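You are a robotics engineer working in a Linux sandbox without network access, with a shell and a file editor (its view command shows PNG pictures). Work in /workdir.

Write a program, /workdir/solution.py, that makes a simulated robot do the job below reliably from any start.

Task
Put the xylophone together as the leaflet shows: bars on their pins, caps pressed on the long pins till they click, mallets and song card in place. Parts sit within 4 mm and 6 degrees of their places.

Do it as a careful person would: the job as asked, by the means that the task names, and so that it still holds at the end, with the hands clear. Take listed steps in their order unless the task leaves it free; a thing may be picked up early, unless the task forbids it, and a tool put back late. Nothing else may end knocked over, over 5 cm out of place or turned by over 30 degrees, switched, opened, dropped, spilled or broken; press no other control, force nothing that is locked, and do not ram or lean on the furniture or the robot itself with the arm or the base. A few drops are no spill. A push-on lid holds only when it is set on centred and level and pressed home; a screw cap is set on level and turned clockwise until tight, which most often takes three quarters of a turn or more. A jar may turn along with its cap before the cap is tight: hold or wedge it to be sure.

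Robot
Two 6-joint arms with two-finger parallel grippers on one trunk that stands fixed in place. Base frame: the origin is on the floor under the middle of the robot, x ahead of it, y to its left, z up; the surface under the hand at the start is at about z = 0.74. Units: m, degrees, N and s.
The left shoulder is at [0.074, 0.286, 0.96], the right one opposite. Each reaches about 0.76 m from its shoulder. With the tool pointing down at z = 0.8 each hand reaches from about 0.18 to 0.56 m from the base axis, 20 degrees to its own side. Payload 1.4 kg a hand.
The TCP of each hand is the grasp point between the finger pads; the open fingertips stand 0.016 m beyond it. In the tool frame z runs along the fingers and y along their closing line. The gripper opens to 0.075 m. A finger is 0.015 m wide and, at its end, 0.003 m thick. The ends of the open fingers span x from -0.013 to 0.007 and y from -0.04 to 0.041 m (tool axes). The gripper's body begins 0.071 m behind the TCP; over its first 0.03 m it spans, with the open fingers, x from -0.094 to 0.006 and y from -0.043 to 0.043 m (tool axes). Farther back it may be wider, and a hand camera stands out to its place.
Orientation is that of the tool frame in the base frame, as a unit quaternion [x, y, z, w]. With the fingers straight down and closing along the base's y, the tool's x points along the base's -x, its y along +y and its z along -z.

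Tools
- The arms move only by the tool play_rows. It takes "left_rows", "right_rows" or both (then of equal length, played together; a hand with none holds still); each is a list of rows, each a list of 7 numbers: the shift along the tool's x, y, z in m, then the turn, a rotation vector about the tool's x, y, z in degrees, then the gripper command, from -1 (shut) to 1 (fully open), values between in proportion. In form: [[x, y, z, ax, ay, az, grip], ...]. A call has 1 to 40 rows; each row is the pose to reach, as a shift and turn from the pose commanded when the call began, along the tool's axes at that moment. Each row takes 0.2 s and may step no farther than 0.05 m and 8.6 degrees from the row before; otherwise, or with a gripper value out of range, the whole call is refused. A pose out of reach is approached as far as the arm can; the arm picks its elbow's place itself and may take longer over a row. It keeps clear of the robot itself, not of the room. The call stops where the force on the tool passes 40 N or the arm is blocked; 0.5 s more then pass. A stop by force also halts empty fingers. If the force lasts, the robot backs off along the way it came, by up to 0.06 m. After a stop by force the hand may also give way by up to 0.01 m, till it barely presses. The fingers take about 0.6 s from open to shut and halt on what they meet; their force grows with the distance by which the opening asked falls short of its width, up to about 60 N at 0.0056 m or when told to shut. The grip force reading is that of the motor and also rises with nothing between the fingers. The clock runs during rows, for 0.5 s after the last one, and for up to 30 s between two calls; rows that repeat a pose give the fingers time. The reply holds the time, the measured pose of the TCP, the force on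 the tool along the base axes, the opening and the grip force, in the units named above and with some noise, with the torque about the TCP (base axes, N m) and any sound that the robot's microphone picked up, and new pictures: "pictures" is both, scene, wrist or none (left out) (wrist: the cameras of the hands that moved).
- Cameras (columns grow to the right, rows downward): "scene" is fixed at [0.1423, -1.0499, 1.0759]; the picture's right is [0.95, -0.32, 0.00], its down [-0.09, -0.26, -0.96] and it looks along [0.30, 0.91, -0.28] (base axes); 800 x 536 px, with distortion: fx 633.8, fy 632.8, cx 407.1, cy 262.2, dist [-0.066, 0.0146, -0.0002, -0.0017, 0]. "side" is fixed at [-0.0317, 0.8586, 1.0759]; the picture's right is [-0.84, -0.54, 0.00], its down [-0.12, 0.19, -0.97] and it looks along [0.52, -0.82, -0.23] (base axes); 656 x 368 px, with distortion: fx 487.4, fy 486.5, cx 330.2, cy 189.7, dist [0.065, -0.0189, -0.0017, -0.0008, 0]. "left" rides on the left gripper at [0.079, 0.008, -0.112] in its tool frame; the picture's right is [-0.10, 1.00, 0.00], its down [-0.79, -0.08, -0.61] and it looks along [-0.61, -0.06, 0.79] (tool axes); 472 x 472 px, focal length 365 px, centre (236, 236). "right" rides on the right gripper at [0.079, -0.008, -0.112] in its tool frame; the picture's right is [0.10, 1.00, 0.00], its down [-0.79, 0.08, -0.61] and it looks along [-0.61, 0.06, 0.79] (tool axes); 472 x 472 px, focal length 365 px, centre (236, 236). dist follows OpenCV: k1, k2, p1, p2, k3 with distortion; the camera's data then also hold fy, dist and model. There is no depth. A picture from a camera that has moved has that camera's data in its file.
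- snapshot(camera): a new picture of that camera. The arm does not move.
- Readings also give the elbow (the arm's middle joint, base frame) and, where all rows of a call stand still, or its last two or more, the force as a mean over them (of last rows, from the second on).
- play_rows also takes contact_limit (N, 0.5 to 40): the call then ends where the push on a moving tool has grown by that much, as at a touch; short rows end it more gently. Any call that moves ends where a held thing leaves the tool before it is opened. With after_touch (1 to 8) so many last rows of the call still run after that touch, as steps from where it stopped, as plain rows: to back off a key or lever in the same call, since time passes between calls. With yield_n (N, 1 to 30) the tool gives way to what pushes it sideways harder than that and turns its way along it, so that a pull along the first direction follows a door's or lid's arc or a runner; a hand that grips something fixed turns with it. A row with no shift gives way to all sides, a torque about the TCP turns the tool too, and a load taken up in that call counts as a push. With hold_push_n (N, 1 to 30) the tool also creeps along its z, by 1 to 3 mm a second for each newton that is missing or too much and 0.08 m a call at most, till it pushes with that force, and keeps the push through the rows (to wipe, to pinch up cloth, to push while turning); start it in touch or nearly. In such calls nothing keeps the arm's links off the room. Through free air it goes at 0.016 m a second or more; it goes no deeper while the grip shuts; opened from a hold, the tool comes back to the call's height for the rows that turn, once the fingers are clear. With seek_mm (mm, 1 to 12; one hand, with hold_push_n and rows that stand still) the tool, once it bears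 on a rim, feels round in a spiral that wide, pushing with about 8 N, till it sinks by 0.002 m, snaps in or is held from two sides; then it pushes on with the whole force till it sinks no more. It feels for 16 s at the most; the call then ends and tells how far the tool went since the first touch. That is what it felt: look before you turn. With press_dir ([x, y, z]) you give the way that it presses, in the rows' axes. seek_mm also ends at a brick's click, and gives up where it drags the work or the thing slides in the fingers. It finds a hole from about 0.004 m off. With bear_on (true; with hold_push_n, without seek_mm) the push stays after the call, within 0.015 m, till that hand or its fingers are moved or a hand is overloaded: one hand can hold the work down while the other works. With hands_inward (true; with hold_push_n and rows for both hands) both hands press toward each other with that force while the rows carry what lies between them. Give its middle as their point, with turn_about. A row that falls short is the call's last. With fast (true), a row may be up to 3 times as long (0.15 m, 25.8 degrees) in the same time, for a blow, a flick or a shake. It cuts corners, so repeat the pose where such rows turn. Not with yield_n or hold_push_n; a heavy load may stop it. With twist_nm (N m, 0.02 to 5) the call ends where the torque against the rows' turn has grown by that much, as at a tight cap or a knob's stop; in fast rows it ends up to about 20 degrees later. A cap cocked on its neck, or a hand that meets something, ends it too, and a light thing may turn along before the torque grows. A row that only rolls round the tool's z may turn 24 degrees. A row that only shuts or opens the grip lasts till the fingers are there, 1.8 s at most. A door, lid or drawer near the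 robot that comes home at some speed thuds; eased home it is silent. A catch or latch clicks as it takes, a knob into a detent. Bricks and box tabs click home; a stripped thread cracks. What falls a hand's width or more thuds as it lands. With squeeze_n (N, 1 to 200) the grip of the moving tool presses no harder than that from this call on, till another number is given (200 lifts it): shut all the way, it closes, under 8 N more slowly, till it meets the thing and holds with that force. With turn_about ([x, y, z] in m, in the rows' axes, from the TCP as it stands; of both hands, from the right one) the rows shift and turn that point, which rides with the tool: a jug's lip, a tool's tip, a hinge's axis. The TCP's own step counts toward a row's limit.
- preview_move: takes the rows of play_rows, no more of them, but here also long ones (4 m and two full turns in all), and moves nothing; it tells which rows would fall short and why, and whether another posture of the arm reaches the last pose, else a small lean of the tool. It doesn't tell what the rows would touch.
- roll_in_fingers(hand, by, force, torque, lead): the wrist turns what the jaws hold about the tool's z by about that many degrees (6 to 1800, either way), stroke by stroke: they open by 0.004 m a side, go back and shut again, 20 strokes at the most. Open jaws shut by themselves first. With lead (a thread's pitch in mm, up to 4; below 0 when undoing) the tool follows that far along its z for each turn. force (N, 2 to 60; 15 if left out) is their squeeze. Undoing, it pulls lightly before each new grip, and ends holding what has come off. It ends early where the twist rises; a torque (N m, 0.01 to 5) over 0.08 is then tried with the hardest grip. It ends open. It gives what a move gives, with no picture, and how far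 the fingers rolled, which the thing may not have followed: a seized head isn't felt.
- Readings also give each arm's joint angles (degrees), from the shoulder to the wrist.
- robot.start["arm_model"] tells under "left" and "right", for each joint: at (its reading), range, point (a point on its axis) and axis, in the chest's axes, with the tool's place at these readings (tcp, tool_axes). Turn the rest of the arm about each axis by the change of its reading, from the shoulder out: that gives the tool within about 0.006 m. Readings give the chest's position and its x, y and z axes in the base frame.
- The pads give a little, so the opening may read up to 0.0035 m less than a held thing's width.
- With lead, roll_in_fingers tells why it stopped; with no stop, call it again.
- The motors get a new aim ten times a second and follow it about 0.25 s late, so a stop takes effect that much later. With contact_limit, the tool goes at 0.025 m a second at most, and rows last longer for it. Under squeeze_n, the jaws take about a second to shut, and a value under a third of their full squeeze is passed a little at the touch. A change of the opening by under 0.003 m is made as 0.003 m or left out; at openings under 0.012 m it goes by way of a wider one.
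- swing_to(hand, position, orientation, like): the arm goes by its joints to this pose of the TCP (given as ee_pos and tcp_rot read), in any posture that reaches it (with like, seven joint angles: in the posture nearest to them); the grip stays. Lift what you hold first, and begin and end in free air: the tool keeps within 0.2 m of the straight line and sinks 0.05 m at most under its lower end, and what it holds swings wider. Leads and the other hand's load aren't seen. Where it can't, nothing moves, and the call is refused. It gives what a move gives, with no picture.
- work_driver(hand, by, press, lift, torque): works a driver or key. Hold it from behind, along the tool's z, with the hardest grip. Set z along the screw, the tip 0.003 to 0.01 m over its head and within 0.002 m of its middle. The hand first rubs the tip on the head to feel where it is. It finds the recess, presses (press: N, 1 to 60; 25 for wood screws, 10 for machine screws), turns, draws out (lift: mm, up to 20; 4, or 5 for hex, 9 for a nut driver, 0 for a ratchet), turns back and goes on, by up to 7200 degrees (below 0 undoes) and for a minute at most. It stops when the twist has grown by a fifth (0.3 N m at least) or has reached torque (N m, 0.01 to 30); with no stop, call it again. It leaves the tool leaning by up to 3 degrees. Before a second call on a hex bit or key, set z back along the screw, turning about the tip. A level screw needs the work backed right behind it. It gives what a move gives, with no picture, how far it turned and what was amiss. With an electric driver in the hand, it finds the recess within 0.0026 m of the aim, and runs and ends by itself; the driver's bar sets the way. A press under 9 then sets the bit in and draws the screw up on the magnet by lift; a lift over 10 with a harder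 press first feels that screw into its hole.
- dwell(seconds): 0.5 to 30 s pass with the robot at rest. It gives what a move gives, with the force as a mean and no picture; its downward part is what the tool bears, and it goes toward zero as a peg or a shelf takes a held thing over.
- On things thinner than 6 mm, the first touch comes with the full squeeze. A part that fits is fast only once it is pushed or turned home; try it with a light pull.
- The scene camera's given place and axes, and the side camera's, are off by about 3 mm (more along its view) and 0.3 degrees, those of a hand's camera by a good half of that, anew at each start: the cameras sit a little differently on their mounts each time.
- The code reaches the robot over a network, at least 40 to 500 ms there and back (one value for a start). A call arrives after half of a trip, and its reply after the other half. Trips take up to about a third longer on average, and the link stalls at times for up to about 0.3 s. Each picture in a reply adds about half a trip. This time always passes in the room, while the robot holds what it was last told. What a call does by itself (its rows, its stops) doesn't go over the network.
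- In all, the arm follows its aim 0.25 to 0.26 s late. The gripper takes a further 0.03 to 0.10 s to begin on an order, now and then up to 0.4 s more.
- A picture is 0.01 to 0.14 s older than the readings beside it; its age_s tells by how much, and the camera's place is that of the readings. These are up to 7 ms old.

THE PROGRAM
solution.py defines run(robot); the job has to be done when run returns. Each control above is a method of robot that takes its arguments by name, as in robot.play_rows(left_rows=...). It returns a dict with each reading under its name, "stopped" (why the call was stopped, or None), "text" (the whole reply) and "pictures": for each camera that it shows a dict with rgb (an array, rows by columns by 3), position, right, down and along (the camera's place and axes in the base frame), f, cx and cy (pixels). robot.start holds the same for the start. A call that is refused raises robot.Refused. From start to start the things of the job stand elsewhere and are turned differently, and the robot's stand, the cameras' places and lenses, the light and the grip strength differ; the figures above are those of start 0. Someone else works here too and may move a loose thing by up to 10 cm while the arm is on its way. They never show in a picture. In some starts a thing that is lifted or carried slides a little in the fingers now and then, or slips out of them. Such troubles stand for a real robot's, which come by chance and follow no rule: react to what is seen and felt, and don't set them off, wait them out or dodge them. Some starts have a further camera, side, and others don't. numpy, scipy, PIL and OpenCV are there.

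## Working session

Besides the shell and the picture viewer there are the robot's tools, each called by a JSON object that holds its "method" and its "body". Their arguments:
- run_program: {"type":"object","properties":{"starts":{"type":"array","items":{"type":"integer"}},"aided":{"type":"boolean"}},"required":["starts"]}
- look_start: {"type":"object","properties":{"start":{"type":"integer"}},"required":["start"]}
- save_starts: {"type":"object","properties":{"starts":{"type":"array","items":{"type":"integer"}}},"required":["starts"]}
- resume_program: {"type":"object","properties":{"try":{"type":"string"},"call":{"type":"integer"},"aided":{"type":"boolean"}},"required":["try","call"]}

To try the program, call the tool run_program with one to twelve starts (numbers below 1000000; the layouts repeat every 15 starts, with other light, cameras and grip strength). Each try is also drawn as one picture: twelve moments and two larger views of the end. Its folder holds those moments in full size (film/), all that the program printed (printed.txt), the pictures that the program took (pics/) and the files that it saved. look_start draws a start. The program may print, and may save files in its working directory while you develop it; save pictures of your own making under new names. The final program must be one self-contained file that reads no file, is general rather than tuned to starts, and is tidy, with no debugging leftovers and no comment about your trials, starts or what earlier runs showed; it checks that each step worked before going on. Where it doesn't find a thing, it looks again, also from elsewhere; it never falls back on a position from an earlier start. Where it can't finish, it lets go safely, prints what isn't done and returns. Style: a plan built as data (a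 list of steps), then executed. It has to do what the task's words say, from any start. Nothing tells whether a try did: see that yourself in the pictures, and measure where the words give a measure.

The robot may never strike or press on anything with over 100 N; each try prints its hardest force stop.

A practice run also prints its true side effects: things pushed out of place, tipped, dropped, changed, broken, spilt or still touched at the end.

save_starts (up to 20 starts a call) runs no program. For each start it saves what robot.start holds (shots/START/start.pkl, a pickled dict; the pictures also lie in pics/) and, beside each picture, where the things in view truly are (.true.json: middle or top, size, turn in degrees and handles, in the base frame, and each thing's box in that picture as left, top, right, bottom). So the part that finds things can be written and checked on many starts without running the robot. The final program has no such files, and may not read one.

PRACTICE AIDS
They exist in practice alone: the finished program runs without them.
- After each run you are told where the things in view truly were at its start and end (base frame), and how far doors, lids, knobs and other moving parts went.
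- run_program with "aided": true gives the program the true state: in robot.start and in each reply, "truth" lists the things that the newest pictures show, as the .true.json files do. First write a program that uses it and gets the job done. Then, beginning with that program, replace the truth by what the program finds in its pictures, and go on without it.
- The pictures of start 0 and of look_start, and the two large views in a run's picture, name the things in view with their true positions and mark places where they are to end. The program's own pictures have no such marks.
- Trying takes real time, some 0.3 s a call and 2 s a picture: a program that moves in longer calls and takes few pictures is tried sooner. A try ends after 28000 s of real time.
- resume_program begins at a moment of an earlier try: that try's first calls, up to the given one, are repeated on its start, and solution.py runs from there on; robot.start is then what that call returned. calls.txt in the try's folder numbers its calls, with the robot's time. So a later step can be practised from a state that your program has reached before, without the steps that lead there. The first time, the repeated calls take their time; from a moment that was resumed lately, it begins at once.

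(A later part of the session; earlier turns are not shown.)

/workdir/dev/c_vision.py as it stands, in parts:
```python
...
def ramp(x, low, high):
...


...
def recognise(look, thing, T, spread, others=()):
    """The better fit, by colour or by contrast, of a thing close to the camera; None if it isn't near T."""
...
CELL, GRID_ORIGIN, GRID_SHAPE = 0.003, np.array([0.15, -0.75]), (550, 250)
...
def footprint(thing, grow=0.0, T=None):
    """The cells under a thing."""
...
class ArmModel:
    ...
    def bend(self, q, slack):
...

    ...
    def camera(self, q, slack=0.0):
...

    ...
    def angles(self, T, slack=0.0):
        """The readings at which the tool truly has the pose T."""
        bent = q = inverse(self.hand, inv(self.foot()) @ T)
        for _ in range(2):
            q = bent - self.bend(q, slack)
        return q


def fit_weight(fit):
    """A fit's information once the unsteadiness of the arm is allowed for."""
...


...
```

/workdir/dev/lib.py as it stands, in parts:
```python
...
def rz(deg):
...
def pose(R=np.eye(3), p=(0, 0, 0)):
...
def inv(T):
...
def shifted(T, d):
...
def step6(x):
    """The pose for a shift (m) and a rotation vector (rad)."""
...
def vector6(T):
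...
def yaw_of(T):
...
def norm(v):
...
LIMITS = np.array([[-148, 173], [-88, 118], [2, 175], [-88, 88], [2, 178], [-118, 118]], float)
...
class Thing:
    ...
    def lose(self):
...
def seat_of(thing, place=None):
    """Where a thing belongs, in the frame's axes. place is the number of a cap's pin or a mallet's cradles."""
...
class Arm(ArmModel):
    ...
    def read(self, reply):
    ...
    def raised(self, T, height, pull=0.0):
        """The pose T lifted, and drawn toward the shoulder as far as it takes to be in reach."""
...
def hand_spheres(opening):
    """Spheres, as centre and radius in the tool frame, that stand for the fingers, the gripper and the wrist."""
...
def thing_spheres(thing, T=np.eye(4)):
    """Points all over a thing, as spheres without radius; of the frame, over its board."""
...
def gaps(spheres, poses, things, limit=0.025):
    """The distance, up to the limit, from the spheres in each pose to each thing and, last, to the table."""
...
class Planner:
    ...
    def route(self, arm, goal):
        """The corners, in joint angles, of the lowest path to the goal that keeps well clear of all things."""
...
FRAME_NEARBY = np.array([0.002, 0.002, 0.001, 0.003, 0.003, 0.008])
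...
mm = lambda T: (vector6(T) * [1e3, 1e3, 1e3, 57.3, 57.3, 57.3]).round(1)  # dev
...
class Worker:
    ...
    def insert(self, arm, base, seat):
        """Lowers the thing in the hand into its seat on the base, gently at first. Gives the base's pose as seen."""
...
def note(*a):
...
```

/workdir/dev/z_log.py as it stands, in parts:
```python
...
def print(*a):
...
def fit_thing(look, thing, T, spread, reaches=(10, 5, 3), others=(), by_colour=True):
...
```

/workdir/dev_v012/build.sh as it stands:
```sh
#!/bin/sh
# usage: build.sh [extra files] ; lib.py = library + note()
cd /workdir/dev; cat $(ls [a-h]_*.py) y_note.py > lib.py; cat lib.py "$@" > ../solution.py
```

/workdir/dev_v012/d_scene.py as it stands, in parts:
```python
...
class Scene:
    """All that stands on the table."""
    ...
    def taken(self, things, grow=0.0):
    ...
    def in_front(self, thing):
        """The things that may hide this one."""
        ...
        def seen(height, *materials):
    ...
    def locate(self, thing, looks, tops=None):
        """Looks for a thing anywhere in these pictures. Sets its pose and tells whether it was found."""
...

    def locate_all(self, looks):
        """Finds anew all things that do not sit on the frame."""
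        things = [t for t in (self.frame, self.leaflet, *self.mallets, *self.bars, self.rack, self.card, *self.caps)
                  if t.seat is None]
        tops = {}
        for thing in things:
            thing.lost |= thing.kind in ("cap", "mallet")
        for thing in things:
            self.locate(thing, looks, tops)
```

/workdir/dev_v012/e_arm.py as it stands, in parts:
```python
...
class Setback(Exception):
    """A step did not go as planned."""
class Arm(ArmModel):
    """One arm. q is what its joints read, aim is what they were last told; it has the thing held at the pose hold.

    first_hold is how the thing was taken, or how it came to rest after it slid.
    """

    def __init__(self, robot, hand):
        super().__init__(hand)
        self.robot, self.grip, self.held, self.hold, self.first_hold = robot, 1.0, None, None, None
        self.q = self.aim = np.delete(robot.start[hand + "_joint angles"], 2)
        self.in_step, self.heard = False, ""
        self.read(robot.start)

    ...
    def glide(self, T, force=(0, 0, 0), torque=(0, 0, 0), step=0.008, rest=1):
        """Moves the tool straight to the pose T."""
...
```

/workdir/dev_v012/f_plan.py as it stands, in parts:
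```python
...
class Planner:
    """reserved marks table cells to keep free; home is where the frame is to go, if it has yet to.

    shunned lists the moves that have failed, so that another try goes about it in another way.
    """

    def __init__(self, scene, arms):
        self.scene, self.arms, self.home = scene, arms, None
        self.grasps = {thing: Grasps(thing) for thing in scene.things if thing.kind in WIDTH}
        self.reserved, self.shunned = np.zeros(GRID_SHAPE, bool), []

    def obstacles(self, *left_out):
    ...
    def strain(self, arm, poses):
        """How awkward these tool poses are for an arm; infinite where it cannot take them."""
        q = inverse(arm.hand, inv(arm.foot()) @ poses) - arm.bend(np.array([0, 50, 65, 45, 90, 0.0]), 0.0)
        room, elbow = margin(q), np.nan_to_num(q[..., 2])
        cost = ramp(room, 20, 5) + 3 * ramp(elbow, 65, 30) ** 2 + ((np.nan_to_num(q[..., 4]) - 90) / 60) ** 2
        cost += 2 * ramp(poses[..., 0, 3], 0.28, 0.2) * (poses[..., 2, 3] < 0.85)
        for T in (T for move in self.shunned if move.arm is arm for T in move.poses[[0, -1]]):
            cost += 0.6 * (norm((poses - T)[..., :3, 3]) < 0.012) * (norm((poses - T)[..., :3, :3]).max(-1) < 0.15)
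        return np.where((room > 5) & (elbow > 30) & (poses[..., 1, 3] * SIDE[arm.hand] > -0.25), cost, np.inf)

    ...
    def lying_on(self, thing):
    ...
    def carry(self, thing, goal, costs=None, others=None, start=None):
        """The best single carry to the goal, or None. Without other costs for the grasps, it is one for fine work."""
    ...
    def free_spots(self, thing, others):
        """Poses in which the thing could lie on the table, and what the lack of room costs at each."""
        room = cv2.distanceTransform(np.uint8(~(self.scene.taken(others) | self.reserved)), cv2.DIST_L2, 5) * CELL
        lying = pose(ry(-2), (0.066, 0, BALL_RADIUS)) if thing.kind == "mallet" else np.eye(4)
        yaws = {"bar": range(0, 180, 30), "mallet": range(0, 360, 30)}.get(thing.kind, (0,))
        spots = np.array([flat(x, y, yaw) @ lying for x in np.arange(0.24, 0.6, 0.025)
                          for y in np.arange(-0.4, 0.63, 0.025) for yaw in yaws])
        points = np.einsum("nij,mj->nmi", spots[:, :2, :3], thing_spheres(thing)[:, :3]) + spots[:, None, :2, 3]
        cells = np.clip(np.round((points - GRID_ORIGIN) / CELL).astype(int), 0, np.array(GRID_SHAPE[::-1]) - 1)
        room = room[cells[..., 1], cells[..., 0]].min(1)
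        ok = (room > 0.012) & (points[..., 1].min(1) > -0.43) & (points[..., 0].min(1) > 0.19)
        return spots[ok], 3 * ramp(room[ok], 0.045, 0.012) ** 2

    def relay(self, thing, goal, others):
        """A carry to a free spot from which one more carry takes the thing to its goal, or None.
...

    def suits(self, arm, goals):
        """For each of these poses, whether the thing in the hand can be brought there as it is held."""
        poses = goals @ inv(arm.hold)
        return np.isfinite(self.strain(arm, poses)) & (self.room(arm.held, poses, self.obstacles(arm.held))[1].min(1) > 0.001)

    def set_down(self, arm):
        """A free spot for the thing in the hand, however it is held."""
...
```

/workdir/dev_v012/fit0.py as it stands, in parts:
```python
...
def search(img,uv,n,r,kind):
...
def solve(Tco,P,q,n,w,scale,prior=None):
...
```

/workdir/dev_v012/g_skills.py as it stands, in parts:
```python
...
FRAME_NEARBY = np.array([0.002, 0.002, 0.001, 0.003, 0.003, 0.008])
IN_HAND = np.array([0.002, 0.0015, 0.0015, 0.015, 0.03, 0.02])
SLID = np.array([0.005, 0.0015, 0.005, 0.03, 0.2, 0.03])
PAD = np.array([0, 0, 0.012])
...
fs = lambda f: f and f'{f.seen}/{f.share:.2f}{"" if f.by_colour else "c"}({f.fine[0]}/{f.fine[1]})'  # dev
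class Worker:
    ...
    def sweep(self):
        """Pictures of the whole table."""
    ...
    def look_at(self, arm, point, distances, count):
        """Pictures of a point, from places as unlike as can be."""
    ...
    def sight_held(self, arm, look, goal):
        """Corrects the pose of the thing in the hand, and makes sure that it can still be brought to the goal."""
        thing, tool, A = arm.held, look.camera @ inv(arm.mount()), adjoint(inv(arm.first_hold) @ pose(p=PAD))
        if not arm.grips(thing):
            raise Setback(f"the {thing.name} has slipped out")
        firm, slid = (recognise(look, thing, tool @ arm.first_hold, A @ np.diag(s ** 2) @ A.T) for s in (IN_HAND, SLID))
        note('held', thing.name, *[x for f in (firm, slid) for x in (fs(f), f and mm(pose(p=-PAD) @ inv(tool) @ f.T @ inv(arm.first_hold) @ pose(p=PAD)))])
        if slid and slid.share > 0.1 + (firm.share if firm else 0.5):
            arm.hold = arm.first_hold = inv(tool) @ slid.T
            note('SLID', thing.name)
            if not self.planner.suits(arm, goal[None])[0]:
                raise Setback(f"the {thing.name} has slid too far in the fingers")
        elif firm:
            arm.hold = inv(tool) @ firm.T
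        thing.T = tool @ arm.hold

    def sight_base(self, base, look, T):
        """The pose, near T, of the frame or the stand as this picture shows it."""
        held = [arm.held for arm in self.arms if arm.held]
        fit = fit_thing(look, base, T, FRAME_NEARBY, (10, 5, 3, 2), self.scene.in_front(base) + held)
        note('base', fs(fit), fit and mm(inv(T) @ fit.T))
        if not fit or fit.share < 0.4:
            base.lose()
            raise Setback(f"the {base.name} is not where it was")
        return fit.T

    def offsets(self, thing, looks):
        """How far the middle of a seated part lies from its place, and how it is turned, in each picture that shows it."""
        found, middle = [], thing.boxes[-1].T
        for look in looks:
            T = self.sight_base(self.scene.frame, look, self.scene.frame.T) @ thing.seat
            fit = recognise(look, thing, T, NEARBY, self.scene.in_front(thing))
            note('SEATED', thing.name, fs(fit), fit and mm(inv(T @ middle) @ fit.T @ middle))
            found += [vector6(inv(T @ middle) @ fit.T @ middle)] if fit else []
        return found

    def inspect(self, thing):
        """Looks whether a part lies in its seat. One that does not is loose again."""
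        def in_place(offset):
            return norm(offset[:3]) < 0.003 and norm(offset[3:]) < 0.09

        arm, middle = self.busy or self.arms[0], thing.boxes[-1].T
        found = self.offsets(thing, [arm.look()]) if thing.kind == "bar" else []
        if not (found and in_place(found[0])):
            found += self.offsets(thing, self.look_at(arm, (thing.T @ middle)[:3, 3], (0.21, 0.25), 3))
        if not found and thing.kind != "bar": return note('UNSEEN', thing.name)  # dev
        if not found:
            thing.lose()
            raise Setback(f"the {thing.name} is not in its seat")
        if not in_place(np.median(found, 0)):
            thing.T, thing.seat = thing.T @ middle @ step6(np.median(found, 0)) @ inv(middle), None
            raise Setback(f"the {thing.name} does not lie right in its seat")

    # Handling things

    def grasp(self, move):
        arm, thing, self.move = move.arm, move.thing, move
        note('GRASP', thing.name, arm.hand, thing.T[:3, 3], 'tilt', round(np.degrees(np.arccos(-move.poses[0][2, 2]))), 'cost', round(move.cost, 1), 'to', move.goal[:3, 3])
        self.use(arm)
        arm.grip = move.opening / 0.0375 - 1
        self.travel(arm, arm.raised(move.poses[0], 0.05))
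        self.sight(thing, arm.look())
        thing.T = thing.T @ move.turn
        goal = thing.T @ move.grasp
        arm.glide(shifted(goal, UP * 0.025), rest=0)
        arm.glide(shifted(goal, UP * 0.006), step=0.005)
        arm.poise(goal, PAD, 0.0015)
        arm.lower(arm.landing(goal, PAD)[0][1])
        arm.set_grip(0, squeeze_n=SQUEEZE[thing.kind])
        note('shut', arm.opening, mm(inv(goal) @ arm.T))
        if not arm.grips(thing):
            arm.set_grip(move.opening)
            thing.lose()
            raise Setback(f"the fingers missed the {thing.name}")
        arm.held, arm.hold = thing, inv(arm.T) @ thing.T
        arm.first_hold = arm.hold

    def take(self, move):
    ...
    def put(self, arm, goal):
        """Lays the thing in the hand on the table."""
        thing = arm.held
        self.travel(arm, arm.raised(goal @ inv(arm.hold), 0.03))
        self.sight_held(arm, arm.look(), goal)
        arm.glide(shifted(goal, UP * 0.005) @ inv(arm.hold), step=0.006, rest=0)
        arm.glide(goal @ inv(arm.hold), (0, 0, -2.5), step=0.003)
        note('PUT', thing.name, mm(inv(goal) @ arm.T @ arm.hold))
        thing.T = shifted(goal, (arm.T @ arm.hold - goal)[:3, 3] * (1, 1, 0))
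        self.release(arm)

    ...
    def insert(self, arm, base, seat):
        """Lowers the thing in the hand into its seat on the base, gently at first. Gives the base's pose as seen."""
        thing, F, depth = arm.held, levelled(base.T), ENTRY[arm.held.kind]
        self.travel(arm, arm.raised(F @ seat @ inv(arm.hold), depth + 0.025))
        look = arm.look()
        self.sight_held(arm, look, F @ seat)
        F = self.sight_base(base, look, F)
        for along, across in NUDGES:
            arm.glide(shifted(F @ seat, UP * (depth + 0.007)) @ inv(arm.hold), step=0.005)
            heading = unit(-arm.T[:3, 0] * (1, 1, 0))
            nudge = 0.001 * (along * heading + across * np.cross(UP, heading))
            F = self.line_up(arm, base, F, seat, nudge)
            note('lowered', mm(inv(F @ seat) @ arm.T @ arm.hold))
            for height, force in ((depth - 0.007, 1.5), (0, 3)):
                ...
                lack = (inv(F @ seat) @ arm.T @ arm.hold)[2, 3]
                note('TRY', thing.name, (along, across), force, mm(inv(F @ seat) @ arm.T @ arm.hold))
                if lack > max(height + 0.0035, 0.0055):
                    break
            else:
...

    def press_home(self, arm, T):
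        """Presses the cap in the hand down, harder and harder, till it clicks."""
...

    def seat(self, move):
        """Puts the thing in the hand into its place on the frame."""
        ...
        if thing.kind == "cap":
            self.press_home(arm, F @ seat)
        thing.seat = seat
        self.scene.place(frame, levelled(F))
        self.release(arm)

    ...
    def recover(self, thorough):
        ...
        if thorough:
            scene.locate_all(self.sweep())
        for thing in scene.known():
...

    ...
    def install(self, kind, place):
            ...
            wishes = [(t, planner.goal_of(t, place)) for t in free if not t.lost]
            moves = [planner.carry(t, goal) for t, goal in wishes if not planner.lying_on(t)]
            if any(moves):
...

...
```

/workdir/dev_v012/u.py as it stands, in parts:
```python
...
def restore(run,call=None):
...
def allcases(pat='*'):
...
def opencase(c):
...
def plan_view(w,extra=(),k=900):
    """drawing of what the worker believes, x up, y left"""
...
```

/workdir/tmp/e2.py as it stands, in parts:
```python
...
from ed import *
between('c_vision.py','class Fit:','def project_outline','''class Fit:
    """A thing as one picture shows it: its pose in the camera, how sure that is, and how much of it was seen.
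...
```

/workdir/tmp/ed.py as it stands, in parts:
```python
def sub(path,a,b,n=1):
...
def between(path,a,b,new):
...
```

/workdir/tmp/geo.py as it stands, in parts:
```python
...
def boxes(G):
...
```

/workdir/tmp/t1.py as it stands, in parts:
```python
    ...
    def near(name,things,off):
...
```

```bash
cd /workdir; grep -E "LET GO|EVENT|NOT FOUND|SETBACK" runs/01[0-2]_*/notes.txt | grep -v -E "is not where it was" | sed -E 's/runs\/0//; s/\/notes.txt:/ /; s/SETBACK (put the|press a cap on the|lay the|stand the) /SB /; s/_start/:/' | cut -c1-165 | head -70
```

```text
12:45 935 SB song card in its slot the song card does not lie right in its seat
12:47 757 SB second mallet in its cradles the mallet 1 does not lie right in its seat
12:48 355 SB purple bar on its pins there is no way to bring a bar to its place
12:48 355 SB purple bar on its pins there is no way to bring a bar to its place
12:48 355 SB purple bar on its pins there is no way to bring a bar to its place
12:48 412 SB purple bar on its pins there is no way to bring a bar to its place
12:48 412 SB purple bar on its pins there is no way to bring a bar to its place
12:48 412 SB purple bar on its pins there is no way to bring a bar to its place
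12:48 468 SB purple bar on its pins there is no way to bring a bar to its place
12:48 468 SB purple bar on its pins there is no way to bring a bar to its place
12:48 468 SB purple bar on its pins there is no way to bring a bar to its place
12:49 269 SB blue bar on its pins the mallet 2 has shifted
12:49 351 SB pink bar on its pins the pink bar has shifted
12:49 672 SB first mallet in its cradles the mallet 1 does not lie right in its seat
12:49 708 SB first mallet in its cradles the mallet 1 does not lie right in its seat
12:49 848 SB second mallet in its cradles the mallet 2 does not go into its seat
12:49 967 SB second mallet in its cradles the mallet 2 does not go into its seat
12:49 1007 SB second mallet in its cradles the mallet 2 does not lie right in its seat
12:49 1129 NOT FOUND mallet 2 False []
12:49 1185 NOT FOUND mallet 2 False []
12:49 1185 SB second mallet in its cradles the mallet 2 is nowhere to be seen
12:49 1241 NOT FOUND mallet 2 False []
12:49 1241 SB second mallet in its cradles the mallet 2 is nowhere to be seen
12:49 1297 NOT FOUND mallet 2 False []
12:49 1297 SB second mallet in its cradles the mallet 2 is nowhere to be seen
12:49 1409 NOT FOUND mallet 2 False []
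12:49 1409 SB second mallet in its cradles the mallet 2 is nowhere to be seen
12:49 1465 NOT FOUND mallet 2 False []
12:49 1465 SB second mallet in its cradles the mallet 2 is nowhere to be seen
12:49 1521 NOT FOUND mallet 2 False []
12:49 1521 SB second mallet in its cradles the mallet 2 is nowhere to be seen
12:51 783 NOT FOUND cap 4 False []
12:51 810 SB purple bar's long pin the cap 2 has slid too far in the fingers
12:52 415 EVENT stopped in row 3 (left hand): the force on the tool passed its limit at 40 N (the readings are from after the stop); the commanded pose is now the me
12:52 415 SB teal bar on its pins the left arm was stopped: stopped in row 3 (left hand): the force on the tool passed its limit at 40 N (the readings are from after
12:52 773 SB red bar's long pin the cap 7 does not click
12:52 1185 SB song card in its slot the song card does not lie right in its seat
12:53 172 SB orange bar on its pins the mallet 2 has shifted
12:53 200 EVENT stopped in row 1 (right hand): the held thing left the tool; the commanded pose is now the measured one None
12:53 200 SB orange bar on its pins the right arm was stopped: stopped in row 1 (right hand): the held thing left the tool; the commanded pose is now the measured on
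12:53 201 LET GO orange bar [ 0.6689 -0.275   0.786 ] 0.0
12:53 482 SB purple bar on its pins the fingers missed the purple bar
12:54 778 SB purple bar's long pin the cap 3 has slid too far in the fingers
12:54 995 SB song card in its slot the song card does not lie right in its seat
12:54 1101 SB song card in its slot the song card does not lie right in its seat
12:54 1260 NOT FOUND song card [0.5668 0.0424 0.7728] []
12:55 164 EVENT stopped in row 1 (left hand): the held thing left the tool; the commanded pose is now the measured one None
12:55 164 SB red bar on its pins the left arm was stopped: stopped in row 1 (left hand): the held thing left the tool; the commanded pose is now the measured one
12:55 165 LET GO red bar [0.6452 0.6081 0.785 ] 0.0
12:55 964 SB second mallet in its cradles the right arm finds no free path
12:55 965 SB second mallet in its cradles the right arm cannot reach there
12:55 966 SB second mallet in its cradles the right arm cannot reach there
12:55 967 SB second mallet in its cradles the right arm cannot reach there
12:55 968 SB second mallet in its cradles the right arm cannot reach there
12:55 969 SB second mallet in its cradles the right arm cannot reach there
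12:55 970 SB second mallet in its cradles the right arm cannot reach there
12:55 1011 SB second mallet in its cradles the right arm finds no free path
12:55 1012 SETBACK take the hands away the right arm finds no free path
12:55 1013 SETBACK take the hands away the right arm finds no free path
12:55 1014 SETBACK take the hands away the right arm finds no free path
12:55 1087 SETBACK take the hands away the right arm finds no free path
12:55 1088 SETBACK take the hands away the right arm finds no free path
12:55 1089 SETBACK take the hands away the right arm finds no free path
12:55 1148 SETBACK take the hands away the right arm finds no free path
12:55 1149 SETBACK take the hands away the right arm finds no free path
12:55 1150 SETBACK take the hands away the right arm finds no free path
```

```bash
cd /workdir; cat > tmp/e3.py <<'EOF'
import sys; sys.path.insert(0,'/workdir/tmp')
from ed import *
between('d_scene.py','def refine','class Scene','''def fuse(start, spread, fits, T):
    """The pose that suits all fits best, from T on. It is expected at start, give or take the spread."""
    for scale in (1000.0, 100.0, 20.0):
        H = np.diag(spread ** -2)
        gradient = H @ vector6(inv(start) @ T)
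        for fit in fits:
            miss, weight = vector6(inv(fit.T) @ T), fit_weight(fit)
            fit.miss = miss @ weight @ miss
            weight = weight / (1 + fit.miss / scale)
            H, gradient = H + weight, gradient + weight @ miss
        T = T @ step6(-np.linalg.solve(H, gradient))
    return T


def refine(thing, T, spread, looks, others):
    """The pose near T that suits all pictures best, and the fits that agree with it."""
    start, fits = T, []
    looks = [look for look in looks if norm(look.camera[:3, 3] - T[:3, 3]) < 0.58]
    loose = np.hypot(spread, [0.001] * 3 + [0.003] * 3)
    for reaches in ((12, 6, 3), (6, 3)):
        fits = [fit_thing(look, thing, T, loose, reaches, others) for look in looks]
        fits = [fit for fit in fits if fit and fit.share > 0.4 and fit.seen >= 10]
        T = fuse(start, spread, fits, T)
    return T, [fit for fit in fits if fit.miss < 60]


''')
EOF
python tmp/e3.py; cd dev; ./build.sh z_log.py; cd ..; cat > tmp/h7.py <<'EOF'
import sys; sys.path.insert(0,'/workdir/dev')
from u import *; import lib; from lib import *
import itertools
SP={'mallet':np.array([.004,.001,.002,.001,.02,.01]),'card':np.array([.002,.0005,.003,.05,.03,.008])}
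A=allcases(); G=[]
for i,c in enumerate(A):
    if c['what']=='SEATED' and 'bar' not in c['name']:
        if not G or G[-1][-1][1]['run']!=c['run'] or c['call']-G[-1][-1][1]['call']>5: G.append([])
        G[-1].append((A[i-1],c))
sc=Scene()
for g in G:
    fits=[]; F=g[0][0]['T']; notes=open(f"runs/{g[0][0]['run']}/notes.txt").read().split('\n')
    tr=[l for l in notes if ' TRY ' in l and int(l.split()[0])<g[0][0]['call']][-1]
    for b,c in g:
        look,fr,os_=opencase(b); base=fit_thing(look,fr,F,FRAME_NEARBY,(10,5,3,2),os_)
        _,t,os2=opencase(c); rel=inv(F)@c['T']
        if t.kind=='mallet': seat=seat_of(t,int(rel[0,3]<0))
        else: seat=seat_of(t)@pose(rz(180*(rel[0,0]<0)))
        if base and base.share>.55:
            look.camera=F@inv(base.in_camera); f=recognise(look,t,F@seat,SP[t.kind],os2)
            if f: fits.append(f)
    T=fuse(F@seat,SP[t.kind],fits,F@seat)
    print(c['run'][-2:],c['call'],t.name,mm(inv(F@seat)@T),[(round(f.share,2),round(f.miss),float(mm(inv(F@seat)@f.T)[0])) for f in fits],tr[tr.index('['):][:16])
EOF
python tmp/h7.py | tr -s ' '
```

```text
45 839 mallet 1 [ 0.8 -0.4 -0.7 -0. -0.2 -0.1] [(0.69, 1, 0.5), (0.7, 2, 0.2), (0.7, 2, 1.7)] [ 1.7 -0.9 0.8 
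45 895 mallet 2 [ 1.8 -0.6 -0.5 -0. 0.2 -0.3] [(0.84, 1, 0.4), (0.8, 1, 2.1), (0.82, 0, 1.8)] [ 1.2 -0.8 4.2 
45 935 song card [-1.3 -0.3 0.2 -5.5 -0.2 -0.1] [(0.82, 3, 0.9), (0.72, 1, -1.2), (0.76, 3, -1.2)] [-1.7 -1.5 -1.7 
45 972 song card [ 0.6 0.1 -0.4 -0.2 0. 0.2] [(0.86, 2, 0.5), (0.71, 3, 0.4), (0.95, 1, 0.7)] [-1.4 0.3 -0.9 
46 686 mallet 1 [-2.3 -0.6 -0.7 -0. 0. -0.5] [(0.87, 0, -2.1), (0.75, 1, -2.4), (0.71, 0, -2.3)] [ 0.5 -0.6 4. 
46 733 mallet 2 [-2.2 0.4 0.2 -0. -0.7 -0.2] [(0.87, 9, -0.8), (0.53, 15, -3.0), (0.84, 1, -2.3)] [-2.4 0.5 -0. 
46 764 song card [-0.4 -0.3 0.4 1.8 -0.2 -0.3] [(0.84, 3, -0.7), (0.73, 1, -0.5), (0.69, 4, 0.2)] [-1.2 -0.7 0.2 
47 725 mallet 2 [-0.3 -0.8 -0.3 -0. -0.4 -0.3] [(0.71, 1, -0.2), (0.85, 1, 0.5), (0.6, 1, -0.3)] [ 1. 0.1 -0.1 
47 757 mallet 1 [ 6.9 -0. 0.3 -0. -0.6 -0.2] [(0.87, 0, 5.3), (0.78, 0, 6.7), (0.71, 0, 7.2)] [-0.9 -0.8 3.2 
47 788 mallet 1 [ 0.9 0.5 0.5 0. -0.1 0.3] [(0.84, 1, 0.2), (0.57, 2, -0.4), (0.89, 3, 2.0)] [ 0.5 0.9 1.1 
47 817 song card [ 0.7 0.1 1. 2.3 0.3 -0.2] [(0.81, 8, 2.1), (0.75, 3, 0.2), (0.73, 14, -0.2)] [-1.6 -0. 0.2 
49 672 mallet 1 [ 3.3 0.7 0.3 0. -0.1 0.1] [(0.76, 2, 2.7), (0.91, 2, 3.6), (0.82, 1, 3.7)] [ 2.7 0.5 3.6 
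49 708 mallet 1 [-4.2 0.1 0.2 -0. -0.2 0.4] [(0.81, 1, -4.5), (0.86, 2, -4.0), (0.8, 1, -4.4)] [-0.4 -0.9 3. 
49 742 mallet 1 [-0.6 0. 0.1 -0. -0.2 0.3] [(0.82, 1, -0.3), (0.84, 1, -0.4), (0.81, 1, -1.0)] [-1.5 -0.4 -0.2 
49 1007 mallet 2 [-5.3 -0.8 -0.1 0. 0.5 0. ] [(0.87, 6, -3.3), (0.84, 2, -5.1), (0.7, 7, -6.8)] [-6.2 -0.1 0.2 
50 688 mallet 2 [ 1.6 -0.7 -0.1 -0. -0.7 -0.1] [(0.69, 1, 1.3), (0.57, 2, 0.6), (0.61, 3, 2.7)] [ 1.7 -0.8 0.4 
50 736 mallet 1 [ 0.8 0.1 -2.1 0. 0.3 -0.1] [(0.92, 1, 0.4), (0.68, 13, 3.1), (0.78, 7, -0.6)] [-1.4 0.7 -1.2 
50 774 song card [ 1. 0. 0.8 0.7 -0.6 -0.1] [(0.82, 10, 2.9), (0.9, 4, 1.1), (0.95, 5, -0.0)] [-1.9 -0.3 -0.7 
52 1084 mallet 1 [-0.2 -0.1 -0.6 0. -0.4 -0.4] [(0.67, 0, -0.1), (0.68, 1, -0.3), (0.87, 0, -0.3)] [ 1.6 0.1 0.8 
52 1143 mallet 2 [-2.2 -0.3 -0.9 -0. 0.2 -0.5] [(0.8, 3, -3.6), (0.68, 14, 0.9), (0.87, 6, -3.3)] [-4.2 0.7 -1.3 
52 1185 song card [ 2.4 0.2 1.9 -4.3 0.1 -0.1] [(0.67, 5, 1.2), (0.58, 2, 2.4), (0.79, 8, 2.3)] [-0.6 0.8 1.9 
52 1237 song card [-6. -0.2 5.2 -0.8 5. 0.4] [(0.65, 26, 0.5), (0.63, 10, -7.2), (0.8, 11, -6.2)] [-2. -0.1 5.4 
53 1014 mallet 2 [-0. -0.6 0.5 -0. 0.7 -0.2] [(0.8, 1, 0.4), (0.75, 1, -1.0), (0.84, 0, -0.2)] [ 0.5 -1.2 3.8 
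53 1089 mallet 1 [-3.6 -0.3 -0.2 0. -0.1 0.3] [(0.82, 1, -4.1), (0.9, 1, -3.0), (0.92, 0, -3.7)] [ 0.1 -0.6 4.7 
53 1126 song card [-0.2 -0.2 0.1 -5.4 -0.4 -0.1] [(0.73, 2, 1.5), (0.63, 2, -1.1), (0.9, 2, 0.4)] [-1. -0.3 -0. 
54 915 mallet 1 [ 2.2 -0.2 -0.3 -0. -0.5 -0.4] [(0.92, 1, 2.0), (0.69, 1, 2.7), (0.66, 1, 2.3)] [ 1.1 -0.5 0.9 
54 957 mallet 2 [-0.3 0.5 0.1 0. -0.2 0.6] [(0.67, 1, -0.1), (0.62, 0, 0.0), (0.59, 0, -1.0)] [0.2 1.1 0.2 0.4
54 995 song card [ 0.2 -0.1 -2.2 -4.6 0.3 0. ] [(0.6, 8, -1.3), (0.76, 40, 1.7), (0.91, 33, 1.3)] [-2.1 -0.7 0.1 
54 1101 song card [ 0.3 -0.3 0.1 -5.7 -0.4 0.2] [(0.71, 2, -0.8), (0.82, 1, 0.3), (0.84, 5, 0.5)] [-1.1 -0.6 -1. 
55 946 mallet 1 [-2. 0.9 -0.2 -0. -0.4 0.2] [(0.63, 2, -1.9), (0.55, 2, -2.8), (0.54, 1, -1.6)] [-2.3 0.4 -0.2 
56 859 mallet 2 [ 1.6 -0.2 0.5 -0. -0. -0. ] [(0.79, 0, 1.1), (0.93, 0, 0.0), (0.92, 0, 1.6)] [-1.6 -1.8 3.7 
56 895 mallet 1 [-5.4 -0.8 0.4 -0. -0.6 -0.5] [(0.88, 1, -5.1), (0.85, 0, -5.3), (0.9, 1, -5.9)] [-0.4 -0.1 3.3 
56 928 song card [-0.7 0.3 -0.5 0.1 -0.2 0.1] [(0.77, 32, 0.0), (0.89, 3, -0.7), (0.75, 13, -1.4)] [-4. 1.8 -1.1 
```

```bash
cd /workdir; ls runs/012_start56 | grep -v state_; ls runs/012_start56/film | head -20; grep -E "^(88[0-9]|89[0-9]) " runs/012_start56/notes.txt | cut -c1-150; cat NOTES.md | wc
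```

```text
calls.txt
film
film.png
log.pkl.gz
notes.txt
pics
printed.txt
solution.py
00_0s.png
01_55s.png
02_93s.png
03_173s.png
04_309s.png
05_483s.png
06_669s.png
07_925s.png
08_1140s.png
09_1403s.png
10_1641s.png
11_1930s.png
881 poise 6 0.45 0.1 [-0.04  0.61  0.   -0.03  0.   -0.14]
882 held mallet 1 18/0.67c(18/27) [-0.2  0.6  0.2 -0.  -0.  -0.3] 21/0.75c(21/28) [-2.8  0.6  1.7  0.1 -5.1  0.4]
882 base 20/1.00(18/31) [-0.7 -0.4 -0.1 -0.  -0.  -0. ]
882 line 0.76 0.08 0.68
883 lowered [-0.7 -0.3  8.3  0.4 -0.7 -0.1]
884 TRY mallet 1 (0, 0) 1.5 [-0.8 -0.2  4.6  0.1 -0.2 -0.1]
885 TRY mallet 1 (0, 0) 3 [-0.4 -0.1  3.3  0.1 -0.3 -0.1]
895 base 45/0.75(37/44) [ 2.3  0.3  0.4 -0.1  0.   0. ]
895 SEATED mallet 1 39/0.78c(39/50) [-5.3 -0.7  0.5  0.   0.  -0.4]
895 base 67/1.00(75/96) [ 0.6 -0.7 -1.2  0.   0.  -0.1]
895 SEATED mallet 1 46/0.87c(46/53) [-1.7  0.5  0.3  0.   0.  -0.3]
895 base 60/0.98(55/62) [ 0.7  1.1 -0.3  0.1 -0.1  0.1]
895 SEATED mallet 1 37/0.66c(37/56) [ 0.   0.6  0.3 -0.   0.  -0.1]
895 saved lay the second mallet in its cradles 1856
895 GRASP song card left [0.5816 0.4958 0.746 ] tilt 30 cost 0.9 to [0.4985 0.196  0.7538]
899 sight song card 81/1.00(9/10) [-2.4 -0.2  0.4 -0.2 -0.1 -0.1]
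     33    1065    6875
```

```bash
cd /workdir; python - <<'EOF'
import glob,re,numpy as np
for k in('bar','cap'):
    z=[float(re.findall(r'\[(.*?)\]',l)[0].split()[2]) for f in glob.glob('runs/012_*/notes.txt') for l in open(f) if ' TRY ' in l and k in l and ') 3 [' in l]
    print(k,len(z),np.sort(z)[[0,10,len(z)//2]],np.sort(z)[-16:])
EOF
grep -E "^(95[0-9]|96[0-9]|97[0-9]|99[0-9]|100[0-9]|101[01]) " runs/012_start55/notes.txt | cut -c1-140 | head -30
```

```text
bar 99 [-2.5 -1.3 -0.7] [-0.   0.  -0.  -0.   0.3  0.3  0.3  0.5  0.5  0.8  1.3 13.2 13.7 14.4
 15.5 16.2]
cap 88 [-1.3 -0.5  0.1] [0.9 0.9 0.9 0.9 0.9 0.9 1.1 1.1 1.2 1.2 1.3 1.4 1.5 1.5 2.1 2.4]
960 poise 10 1.81 0.28 [-0.11  1.72  0.    0.27  0.   -0.42]
962 shut 0.0105 [ 2.6  7.9 -4.5  0.8  0.8 -0.2]
963 held mallet 2 None None None None
964 SETBACK lay the second mallet in its cradles the right arm finds no free path
965 SETBACK lay the second mallet in its cradles the right arm cannot reach there
966 SETBACK lay the second mallet in its cradles the right arm cannot reach there
967 SETBACK lay the second mallet in its cradles the right arm cannot reach there
968 SETBACK lay the second mallet in its cradles the right arm cannot reach there
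969 SETBACK lay the second mallet in its cradles the right arm cannot reach there
970 SETBACK lay the second mallet in its cradles the right arm cannot reach there
974 held mallet 2 None None None None
976 PUT mallet 2 [-3.2  3.6 -5.   0.1  0.7  0.5]
979 GRASP mallet 2 right [ 0.6464 -0.4034  0.7505] tilt 22 cost 0.4 to [0.2967 0.2534 0.7698]
991 poise 8 1.79 0.39 [-0.2   0.71  0.    0.18  0.    0.2 ]
993 shut 0.0105 [ 2.   2.   1.  -0.9  1.4 -0.2]
994 held mallet 2 18/0.67c(18/27) [-2.2  1.5  0.1 -0.1  0.8 -0.5] 24/0.92(0/0) [ 4.1  1.8 -9.  -0.3  2.5 -0.9]
994 SLID mallet 2
998 held mallet 2 19/0.70c(19/27) [ 0.1  0.  -0.5 -0.   0.1 -0. ] 18/0.69c(18/26) [ 0.3 -0.  -1.  -0.   0.2 -0.1]
998 base None None
998 SETBACK lay the second mallet in its cradles the frame is not where it was
1010 found frame [0.3927 0.1023 0.7398] -89 [149]
1011 SETBACK lay the second mallet in its cradles the right arm finds no free path
1011 saved end 1841
```

```bash
cd /workdir; grep -h GRASP runs/012_*/notes.txt | python -c "
import sys,re
for l in sys.stdin:
    c=float(re.search(r'cost (\S+)',l)[1]); z=float(re.findall(r'\[(.*?)\]',l)[1].split()[2])
    if c>3.5: print(re.sub(r'(\.\d\d)\d+',r'\1',l.strip()).replace('GRASP ',''), 'SEAT' if z>.753 else '')
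" | tr -s ' '; cat tmp/mc.sh; sed -n 1,60p tmp/t12.py
```

```text
344 mallet 2 right [ 0.69 -0.32 0.76] tilt 45 cost 5.2 to [ 0.54 -0.19 0.75] 
248 teal bar left [0.77 0.29 0.74 ] tilt 45 cost 6.3 to [0.59 0.3 0.74] 
615 cap 1 right [ 0.68 -0.32 0.74] tilt 30 cost 3.7 to [ 0.42 -0.11 0.78 ] SEAT
220 green bar left [ 0.40 -0.14 0.74 ] tilt 20 cost 4.1 to [0.39 0.22 0.77] SEAT
282 blue bar right [ 0.70 -0.10 0.74] tilt 38 cost 4.0 to [ 0.39 -0.12 0.74 ] 
346 pink bar right [0.64 0.01 0.74] tilt 45 cost 4.2 to [ 0.34 -0.02 0.74 ] 
352 pink bar right [0.65 0.01 0.74] tilt 45 cost 5.1 to [ 0.34 -0.02 0.74 ] 
156 orange bar right [ 0.51 -0.54 0.74 ] tilt 30 cost 3.9 to [0.38 0.14 0.77] SEAT
300 blue bar right [ 0.61 -0.23 0.74 ] tilt 20 cost 4.2 to [ 0.38 -0.01 0.77] SEAT
608 cap 5 right [ 0.38 -0.41 0.74 ] tilt 30 cost 4.3 to [ 0.41 -0.09 0.78] SEAT
122 red bar left [0.65 0.55 0.74 ] tilt 45 cost 3.8 to [0.44 0.6 0.74] 
206 green bar left [ 0.38 -0.24 0.74 ] tilt 30 cost 5.1 to [0.44 0.23 0.77] SEAT
276 blue bar right [ 0.63 -0.20 0.74] tilt 20 cost 5.1 to [ 0.31 -0.02 0.74 ] 
909 cap 4 left [0.67 0.07 0.74] tilt 45 cost 4.2 to [ 0.39 -0.02 0.74 ] 
464 teal bar left [0.56 0.62 0.74 ] tilt 30 cost 4.6 to [0.40 0.06 0.77] SEAT
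503 blue bar right [ 0.72 -0.44 0.74 ] tilt 38 cost 5.2 to [ 0.46 -0.4 0.74 ] 
159 mallet 2 right [ 0.66 -0.25 0.76] tilt 45 cost 5.7 to [0.54 0.03 0.75] 
169 mallet 2 right [ 0.66 -0.25 0.76] tilt 45 cost 6.0 to [0.54 0.00 0.75] 
173 mallet 2 right [ 0.67 -0.26 0.76] tilt 45 cost 8.5 to [0.54 0.05 0.75] 
397 teal bar left [0.65 0.47 0.74 ] tilt 30 cost 4.0 to [0.38 0.04 0.77] SEAT
162 mallet 2 right [ 0.80 -0.11 0.75] tilt 45 cost 4.2 to [0.29 0.19 0.75] 
180 orange bar right [ 0.71 -0.15 0.74] tilt 38 cost 4.1 to [0.24 0. 0.74] 
426 teal bar left [0.66 0.55 0.74 ] tilt 45 cost 6.0 to [0.39 0.55 0.74] 
957 song card left [0.54 0.63 0.74] tilt 45 cost 4.3 to [0.55 0.04 0.75] SEAT
995 song card left [0.56 0.03 0.75 ] tilt 38 cost 4.4 to [0.55 0.04 0.75] SEAT
1101 song card left [0.56 0.03 0.75] tilt 45 cost 4.5 to [0.55 0.04 0.75] SEAT
1352 song card left [0.55 0.63 0.74] tilt 51 cost 5.4 to [0.55 0.04 0.75] SEAT
1417 song card left [0.54 0.63 0.74] tilt 51 cost 6.7 to [0.55 0.04 0.75] SEAT
1482 song card left [0.55 0.63 0.74] tilt 51 cost 6.7 to [0.55 0.04 0.75] SEAT
1541 song card left [0.55 0.63 0.74] tilt 51 cost 7.3 to [0.55 0.04 0.75] SEAT
1606 song card left [0.55 0.63 0.74] tilt 51 cost 7.9 to [0.55 0.04 0.75] SEAT
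1671 song card left [0.55 0.63 0.74] tilt 51 cost 8.0 to [0.55 0.04 0.75] SEAT
288 yellow bar left [0.76 0.35 0.74] tilt 45 cost 4.2 to [0.46 0.55 0.74 ] 
422 pink bar left [ 0.41 -0.12 0.74 ] tilt 30 cost 3.8 to [0.55 0.10 0.77] SEAT
699 cap 2 left [0.64 0.15 0.74 ] tilt 30 cost 4.2 to [0.52 0.13 0.78 ] SEAT
cd /workdir; export OMP_NUM_THREADS=1 OPENBLAS_NUM_THREADS=1; (python3 tmp/mc.py $(seq $1 2 $2) > tmp/o1.txt 2>&1 &  python3 tmp/mc.py $(seq $(($1+1)) 2 $2) > tmp/o2.txt 2>&1; wait); cat tmp/o1.txt tmp/o2.txt | grep -c .;  cat tmp/o1.txt tmp/o2.txt | grep "STUCK\|LOOP\|Error\|File"
import sys,time; sys.path.insert(0,'/workdir/dev')
from u import *; from lib import *
def do(m,log):
    t=m.thing
    if isinstance(m,Stroke):
        R=m.poses[0]; log.append(f"{'HOOK' if m.hooked else 'PRESS'}({t.name} n{len(m.path)} tilt{np.degrees(np.arccos(-R[2,2])):.0f} {m.arm.hand[0]})"); t.T=m.path[-1]
    else:
        log.append(f"relay({t.name} {m.arm.hand[0]} {m.cost:.1f})"); t.T=m.goal
for s in map(int,sys.argv[1:]):
    t0=time.time(); sc,arms=world(s); pl=Planner(sc,arms); log=[]
    path=pl.best_home(); log.append(f'home {sc.frame.T[:2,3].round(2)}->{path[-1][:2,3].round(2)} ({time.time()-t0:.0f}s)')
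    if len(path)>1:
        pl.home=path[-1]; pl.reserved=np.any([footprint(sc.frame,0.018,T) for T in path],0)
        for _ in range(20):
            way=[t for t in sc.known() if t.loose and (footprint(t)&pl.reserved&~footprint(sc.frame,0.018)).any()]
            if not way: break
            m=next(filter(None,(pl.advance(t,pl.goal_of(t)) for t in way)),None)
            if not m: log.append('STUCK '+way[0].name); break
            do(m,log)
        m=pl.tow(pl.home); log.append(f'tow {m.arm.hand} {m.grasp[:2,3].round(2)} {m.cost:.1f}'); sc.frame.T=pl.home; pl.home=None; pl.reserved[:]=False
    for things,place in [([b],b.index) for b in sc.bars]+[(sc.caps,i) for i in range(8)]+[(sc.mallets,i) for i in range(2)]+[([sc.card],0)]:
        for _ in range(10):
            free=[t for t in things if t.seat is None]
            ms=[m for m in (pl.carry(t,pl.goal_of(t,place),pl.grasps[t].fine_cost) for t in free if not pl.lying_on(t)) if m]
            if ms:
                m=min(ms,key=lambda m:m.cost); m.thing.T=m.goal; m.thing.seat=inv(sc.frame.T)@m.goal
                log.append(f'{m.thing.name.split()[0][:4]}{place}:{m.arm.hand[0]}{m.cost:.1f}/{np.degrees(np.arccos(-(m.goal@m.grasp)[2,2])):.0f}'); break
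            m=next(filter(None,(pl.advance(t,pl.goal_of(t,place)) for t in free)),None)
            if not m:
                path=pl.best_home()
                if len(path)>1:
                    m=pl.tow(path[-1]); log.append(f'RETOW {path[-1][:2,3].round(2)} {m.arm.hand} {m.grasp[:2,3].round(2)} {m.cost:.1f} {m.opening}'); sc.place(sc.frame,path[-1]); continue
                log.append('STUCK '+free[0].name); break
            do(m,log)
        else: log.append('LOOP')
    print(s,f'[{time.time()-t0:.0f}s]',' '.join(log),flush=True)
```

```bash
cd /workdir; cat > tmp/e4.py <<'EOF'
import sys; sys.path.insert(0,'/workdir/tmp')
from ed import *
sub('c_vision.py','''        """The readings at which the tool truly has the pose T."""''','''        """The readings at which the tool truly has the pose T, as far as the joints allow; NaN if it is too far."""''')
sub('c_vision.py','''            q = bent - self.bend(q, slack)
        return q
''','''            q = bent - self.bend(q, slack)
        return np.clip(q, LIMITS[:, 0] + 1, LIMITS[:, 1] - 1)
''')
sub('e_arm.py','''    first_hold is how the thing was taken, or how it came to rest after it slid.
''','''    first_hold is how the thing was taken.
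''')
sub('d_scene.py','''    def locate_all(self, looks):
        """Finds anew all things that do not sit on the frame."""
        things = [t for t in (self.frame, self.leaflet, *self.mallets, *self.bars, self.rack, self.card, *self.caps)
                  if t.seat is None]
''','''    def locate_all(self, looks, held=()):
        """Finds anew all things that are not held and do not sit on the frame."""
        things = [t for t in (self.frame, self.leaflet, *self.mallets, *self.bars, self.rack, self.card, *self.caps)
                  if t.seat is None and t not in held]
''')
sub('g_skills.py','scene.locate_all(self.sweep())','scene.locate_all(self.sweep(), [arm.held for arm in self.arms])')
sub('g_skills.py','''IN_HAND = np''','''SEATED = {"bar": np.array([0.002, 0.002, 0.003, 0.02, 0.04, 0.02]), "mallet": np.array([0.004, 0.001, 0.002, 0.001, 0.02, 0.01]),
          "card": np.array([0.002, 0.0005, 0.003, 0.05, 0.03, 0.008])}
IN_HAND = np''')
between('g_skills.py','        firm, slid = (recognise','    def sight_base','''        firm, slid = (recognise(look, thing, tool @ arm.first_hold, A @ np.diag(s ** 2) @ A.T) for s in (IN_HAND, SLID))
        note('held', thing.name, *[x for f in (firm, slid) for x in (fs(f), f and mm(pose(p=-PAD) @ inv(tool) @ f.T @ inv(arm.first_hold) @ pose(p=PAD)))])
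        share = max(firm.share if firm else 0, 0.55)
        has_slid = slid and share < 0.62 and slid.share > share + 0.14
        if has_slid or firm:
            arm.hold = inv(tool) @ (slid if has_slid else firm).T
        thing.T = tool @ arm.hold
        if has_slid: note('SLID', thing.name)  # dev
        if has_slid and not self.planner.suits(arm, goal[None])[0]:
            raise Setback(f"the {thing.name} has slid too far in the fingers")

    def fit_base(self, base, look, T):
        held = [arm.held for arm in self.arms if arm.held]
        fit = fit_thing(look, base, T, FRAME_NEARBY, (10, 5, 3, 2), self.scene.in_front(base) + held)
        note('base', fs(fit), fit and mm(inv(T) @ fit.T))
        return fit if fit and fit.share > 0.45 else None

''')
between('g_skills.py','    def sight_base','    # Handling things','''    def sight_base(self, base, look, T):
        """The pose, near T, of the frame or the stand as this picture shows it."""
        fit = self.fit_base(base, look, T)
        if not fit:
            base.lose()
            raise Setback(f"the {base.name} is not where it was")
        return fit.T

    def offset(self, thing, looks):
        """How a seated part lies against its place, measured by the frame in the same pictures; None if it is not seen."""
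        frame, spread, fits = self.scene.frame, SEATED[thing.kind], []
        for look in looks:
            base = self.fit_base(frame, look, frame.T)
            if base:
                look.camera = frame.T @ inv(base.in_camera)
                fits.append(recognise(look, thing, thing.T, spread, self.scene.in_front(thing)))
                note('SEATED', thing.name, fs(fits[-1]), fits[-1] and mm(inv(thing.T) @ fits[-1].T))
        fits = list(filter(None, fits))
        if fits: note('OFFSET', thing.name, mm(inv(thing.T) @ fuse(thing.T, spread, fits, thing.T)))  # dev
        return vector6(inv(thing.T) @ fuse(thing.T, spread, fits, thing.T)) if fits else None

    def inspect(self, thing):
        """Looks whether a part lies in its seat. One that does not is loose again."""
        def in_place(offset):
            return offset is not None and norm(offset[:3]) < 0.003 and norm(offset[4:]) < 0.05

        arm, middle = self.busy or self.arms[0], (thing.T @ thing.boxes[-1].T)[:3, 3]
        if thing.kind == "bar" and in_place(self.offset(thing, [arm.look()])):
            return
        looks = []
        for arm in sorted(self.arms, key=lambda other: other is not arm):
            looks += self.look_at(arm, middle, (0.21, 0.25), 3)
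            offset = self.offset(thing, looks)
            if offset is not None:
                break
        else:
            if self.scene.locate(thing, self.sweep()):
                thing.seat = None
            thing.lost = False
            raise Setback(f"the {thing.name} is not seen in its seat")
        if not in_place(offset):
            thing.T, thing.seat = thing.T @ step6(offset), None
            raise Setback(f"the {thing.name} does not lie right in its seat")

''')
sub('g_skills.py','''        arm.held, arm.hold = thing, inv(arm.T) @ thing.T
        arm.first_hold = arm.hold
''','''        centred = step6(vector6(inv(arm.T) @ goal) * (1, 0, 1, 0, 1, 0))
        arm.held, arm.hold = thing, centred @ inv(move.grasp)
        arm.first_hold = arm.hold
''')
sub('g_skills.py','''        thing.T = shifted(goal, (arm.T @ arm.hold - goal)[:3, 3] * (1, 1, 0))
''','''        off = (arm.T @ arm.hold - goal)[:3, 3]
        if off[2] > 0.007:
            self.planner.blocked |= footprint(thing, 0.02, goal)
            raise Setback(f"something lies where the {thing.name} was to be put")
        thing.T = shifted(goal, off * (1, 1, 0))
''')
sub('g_skills.py','if lack > max(height + 0.0035, 0.0055):','if lack > height + 0.004:')
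sub('g_skills.py','''    def seat(self, move):''','''    def even_out(self, arm, T):
        """Slides the mallet in the hand along its cradles till it lies at T."""
        beyond = 0.0
        for _ in range(6):
            off = (inv(T) @ arm.T @ arm.hold)[0, 3]
            note('even', mm(inv(T) @ arm.T @ arm.hold))
            if abs(off) < 0.0012:
                break
            beyond -= 0.4 * off
            arm.glide(T @ pose(p=(beyond, 0, 0)) @ inv(arm.hold), (0, 0, -1), step=0.003, rest=2)

    def seat(self, move):''')
sub('g_skills.py','''            self.press_home(arm, F @ seat)
''','''            self.press_home(arm, F @ seat)
        elif thing.kind == "mallet":
            self.even_out(arm, F @ seat)
''')
sub('g_skills.py','moves = [planner.carry(t, goal) for t, goal in wishes if not planner.lying_on(t)]','moves = [planner.direct(*wish) for wish in wishes]')
sub('f_plan.py','''    def suits(self''','''    def direct(self, thing, goal):
        """The carry that takes a thing to its goal, or None; also None if a stop on the way makes it much easier."""
        move = None if self.lying_on(thing) else self.carry(thing, goal)
        first = move and move.cost > 5 and thing.loose and self.relay(thing, goal, self.obstacles(thing))
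        second = first and self.carry(thing, goal, start=first.goal)
        return None if second and max(first.cost, second.cost) < move.cost - 2 else move

    def suits(self''')
sub('f_plan.py','''        cost = ramp(room, 20, 5) + 3 * ramp(elbow, 65, 30) ** 2 + ((np.nan_to_num(q[..., 4]) - 90) / 60) ** 2
''','''        cost = ramp(room, 20, 5) + 3 * ramp(elbow, 65, 30) ** 2 + 3 * ramp(elbow, 42, 30)
        cost += ((np.nan_to_num(q[..., 4]) - 90) / 60) ** 2
''')
sub('f_plan.py','''        self.reserved, self.shunned = np.zeros(GRID_SHAPE, bool), []''','''        self.reserved, self.blocked, self.shunned = np.zeros(GRID_SHAPE, bool), np.zeros(GRID_SHAPE, bool), []''')
sub('f_plan.py','''    """reserved marks table cells to keep free; home is where the frame is to go, if it has yet to.

    shunned lists''','''    """home is where the frame is to go, if it has yet to.

    reserved marks table cells to keep free, blocked those where something unseen was met.
    shunned lists''')
sub('f_plan.py','''        room = cv2.distanceTransform(np.uint8(~(self.scene.taken(others) | self.reserved)), cv2.DIST_L2, 5) * CELL''','''        free = ~(self.scene.taken(others) | self.reserved | self.blocked)
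        room = cv2.distanceTransform(np.uint8(free), cv2.DIST_L2, 5) * CELL''')
EOF
python tmp/e4.py; cd dev; ./build.sh z_log.py; cd ..; cat > tmp/s55.py <<'EOF'
import sys; sys.path.insert(0,'/workdir/dev')
from u import *; import lib; from lib import *
w=restore('012_start55',1011); arm=w.arms[1]; print(arm.held.name,arm.q,mm(arm.hold),arm.T[:3,3]); arm.grip=-1; arm.opening=.0105
pl=w.planner; g=pl.set_down(arm); print(g[:3,3],yaw_of(g),pl.suits(arm,g[None]),pl.strain(arm,g@inv(arm.hold)))
thing=arm.held; spots,cramp=pl.free_spots(thing,pl.obstacles(thing)); poses=spots@inv(arm.hold); st=pl.strain(arm,poses); print(len(spots),np.isfinite(st).sum())
ok=np.isfinite(st); print(pl.suits(arm,spots[ok]).sum()); op,near=pl.room(thing,poses[ok],pl.obstacles(thing)); print(near[:,-1].max(),near[:,:-1].min(1).max())
cv2.imwrite('/workdir/tmp/a.png',plan_view(w,[(thing,g)])[...,::-1])
EOF
python tmp/s55.py
```

```text
mallet 2 [-34.0032   6.3886  98.8079  75.1185  91.102   -4.7003] [ -71.     0.3   31.8   -0.9 -158.8   -1.1] [ 0.2737 -0.4477  0.9769]
[ 0.3472 -0.342   0.7507] 29.999999999999996 [False] 0.10002553412068642
3592 871
0
-0.0017626898093109356 0.003
```

```bash
cd /workdir; cat >> tmp/s55.py <<'EOF'
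try: print(len(pl.route(arm,arm.angles(arm.raised(g@inv(arm.hold),.03)))))
except Setback as e: print(e)
sp=np.r_[hand_spheres(.0105),thing_spheres(thing,arm.hold)]; ob=pl.obstacles(thing)
for T in(arm.T,arm.raised(g@inv(arm.hold),.03)):
    d=gaps(sp,T[None],ob)[0]; print([(t.name,round(x,3)) for t,x in zip(ob,d) if x<.02],d[-1])
EOF
python tmp/s55.py | tail -3; cd runs/012_start55; grep -E "^10(1|0)[0-9] " calls.txt | cut -c1-100 | tail -8
```

```text
the right arm finds no free path
[] 0.025
[('trunk', np.float64(-0.026))] 0.024794461450404537
1012 1842.3 s play_rows
1013 1844.4 s play_rows
1014 1846.4 s play_rows
1015 1848.4 s play_rows
1016 1849.8 s play_rows
1017 1852.8 s play_rows
1018 1853.0 s snapshot
1019 1855.4 s play_rows
```

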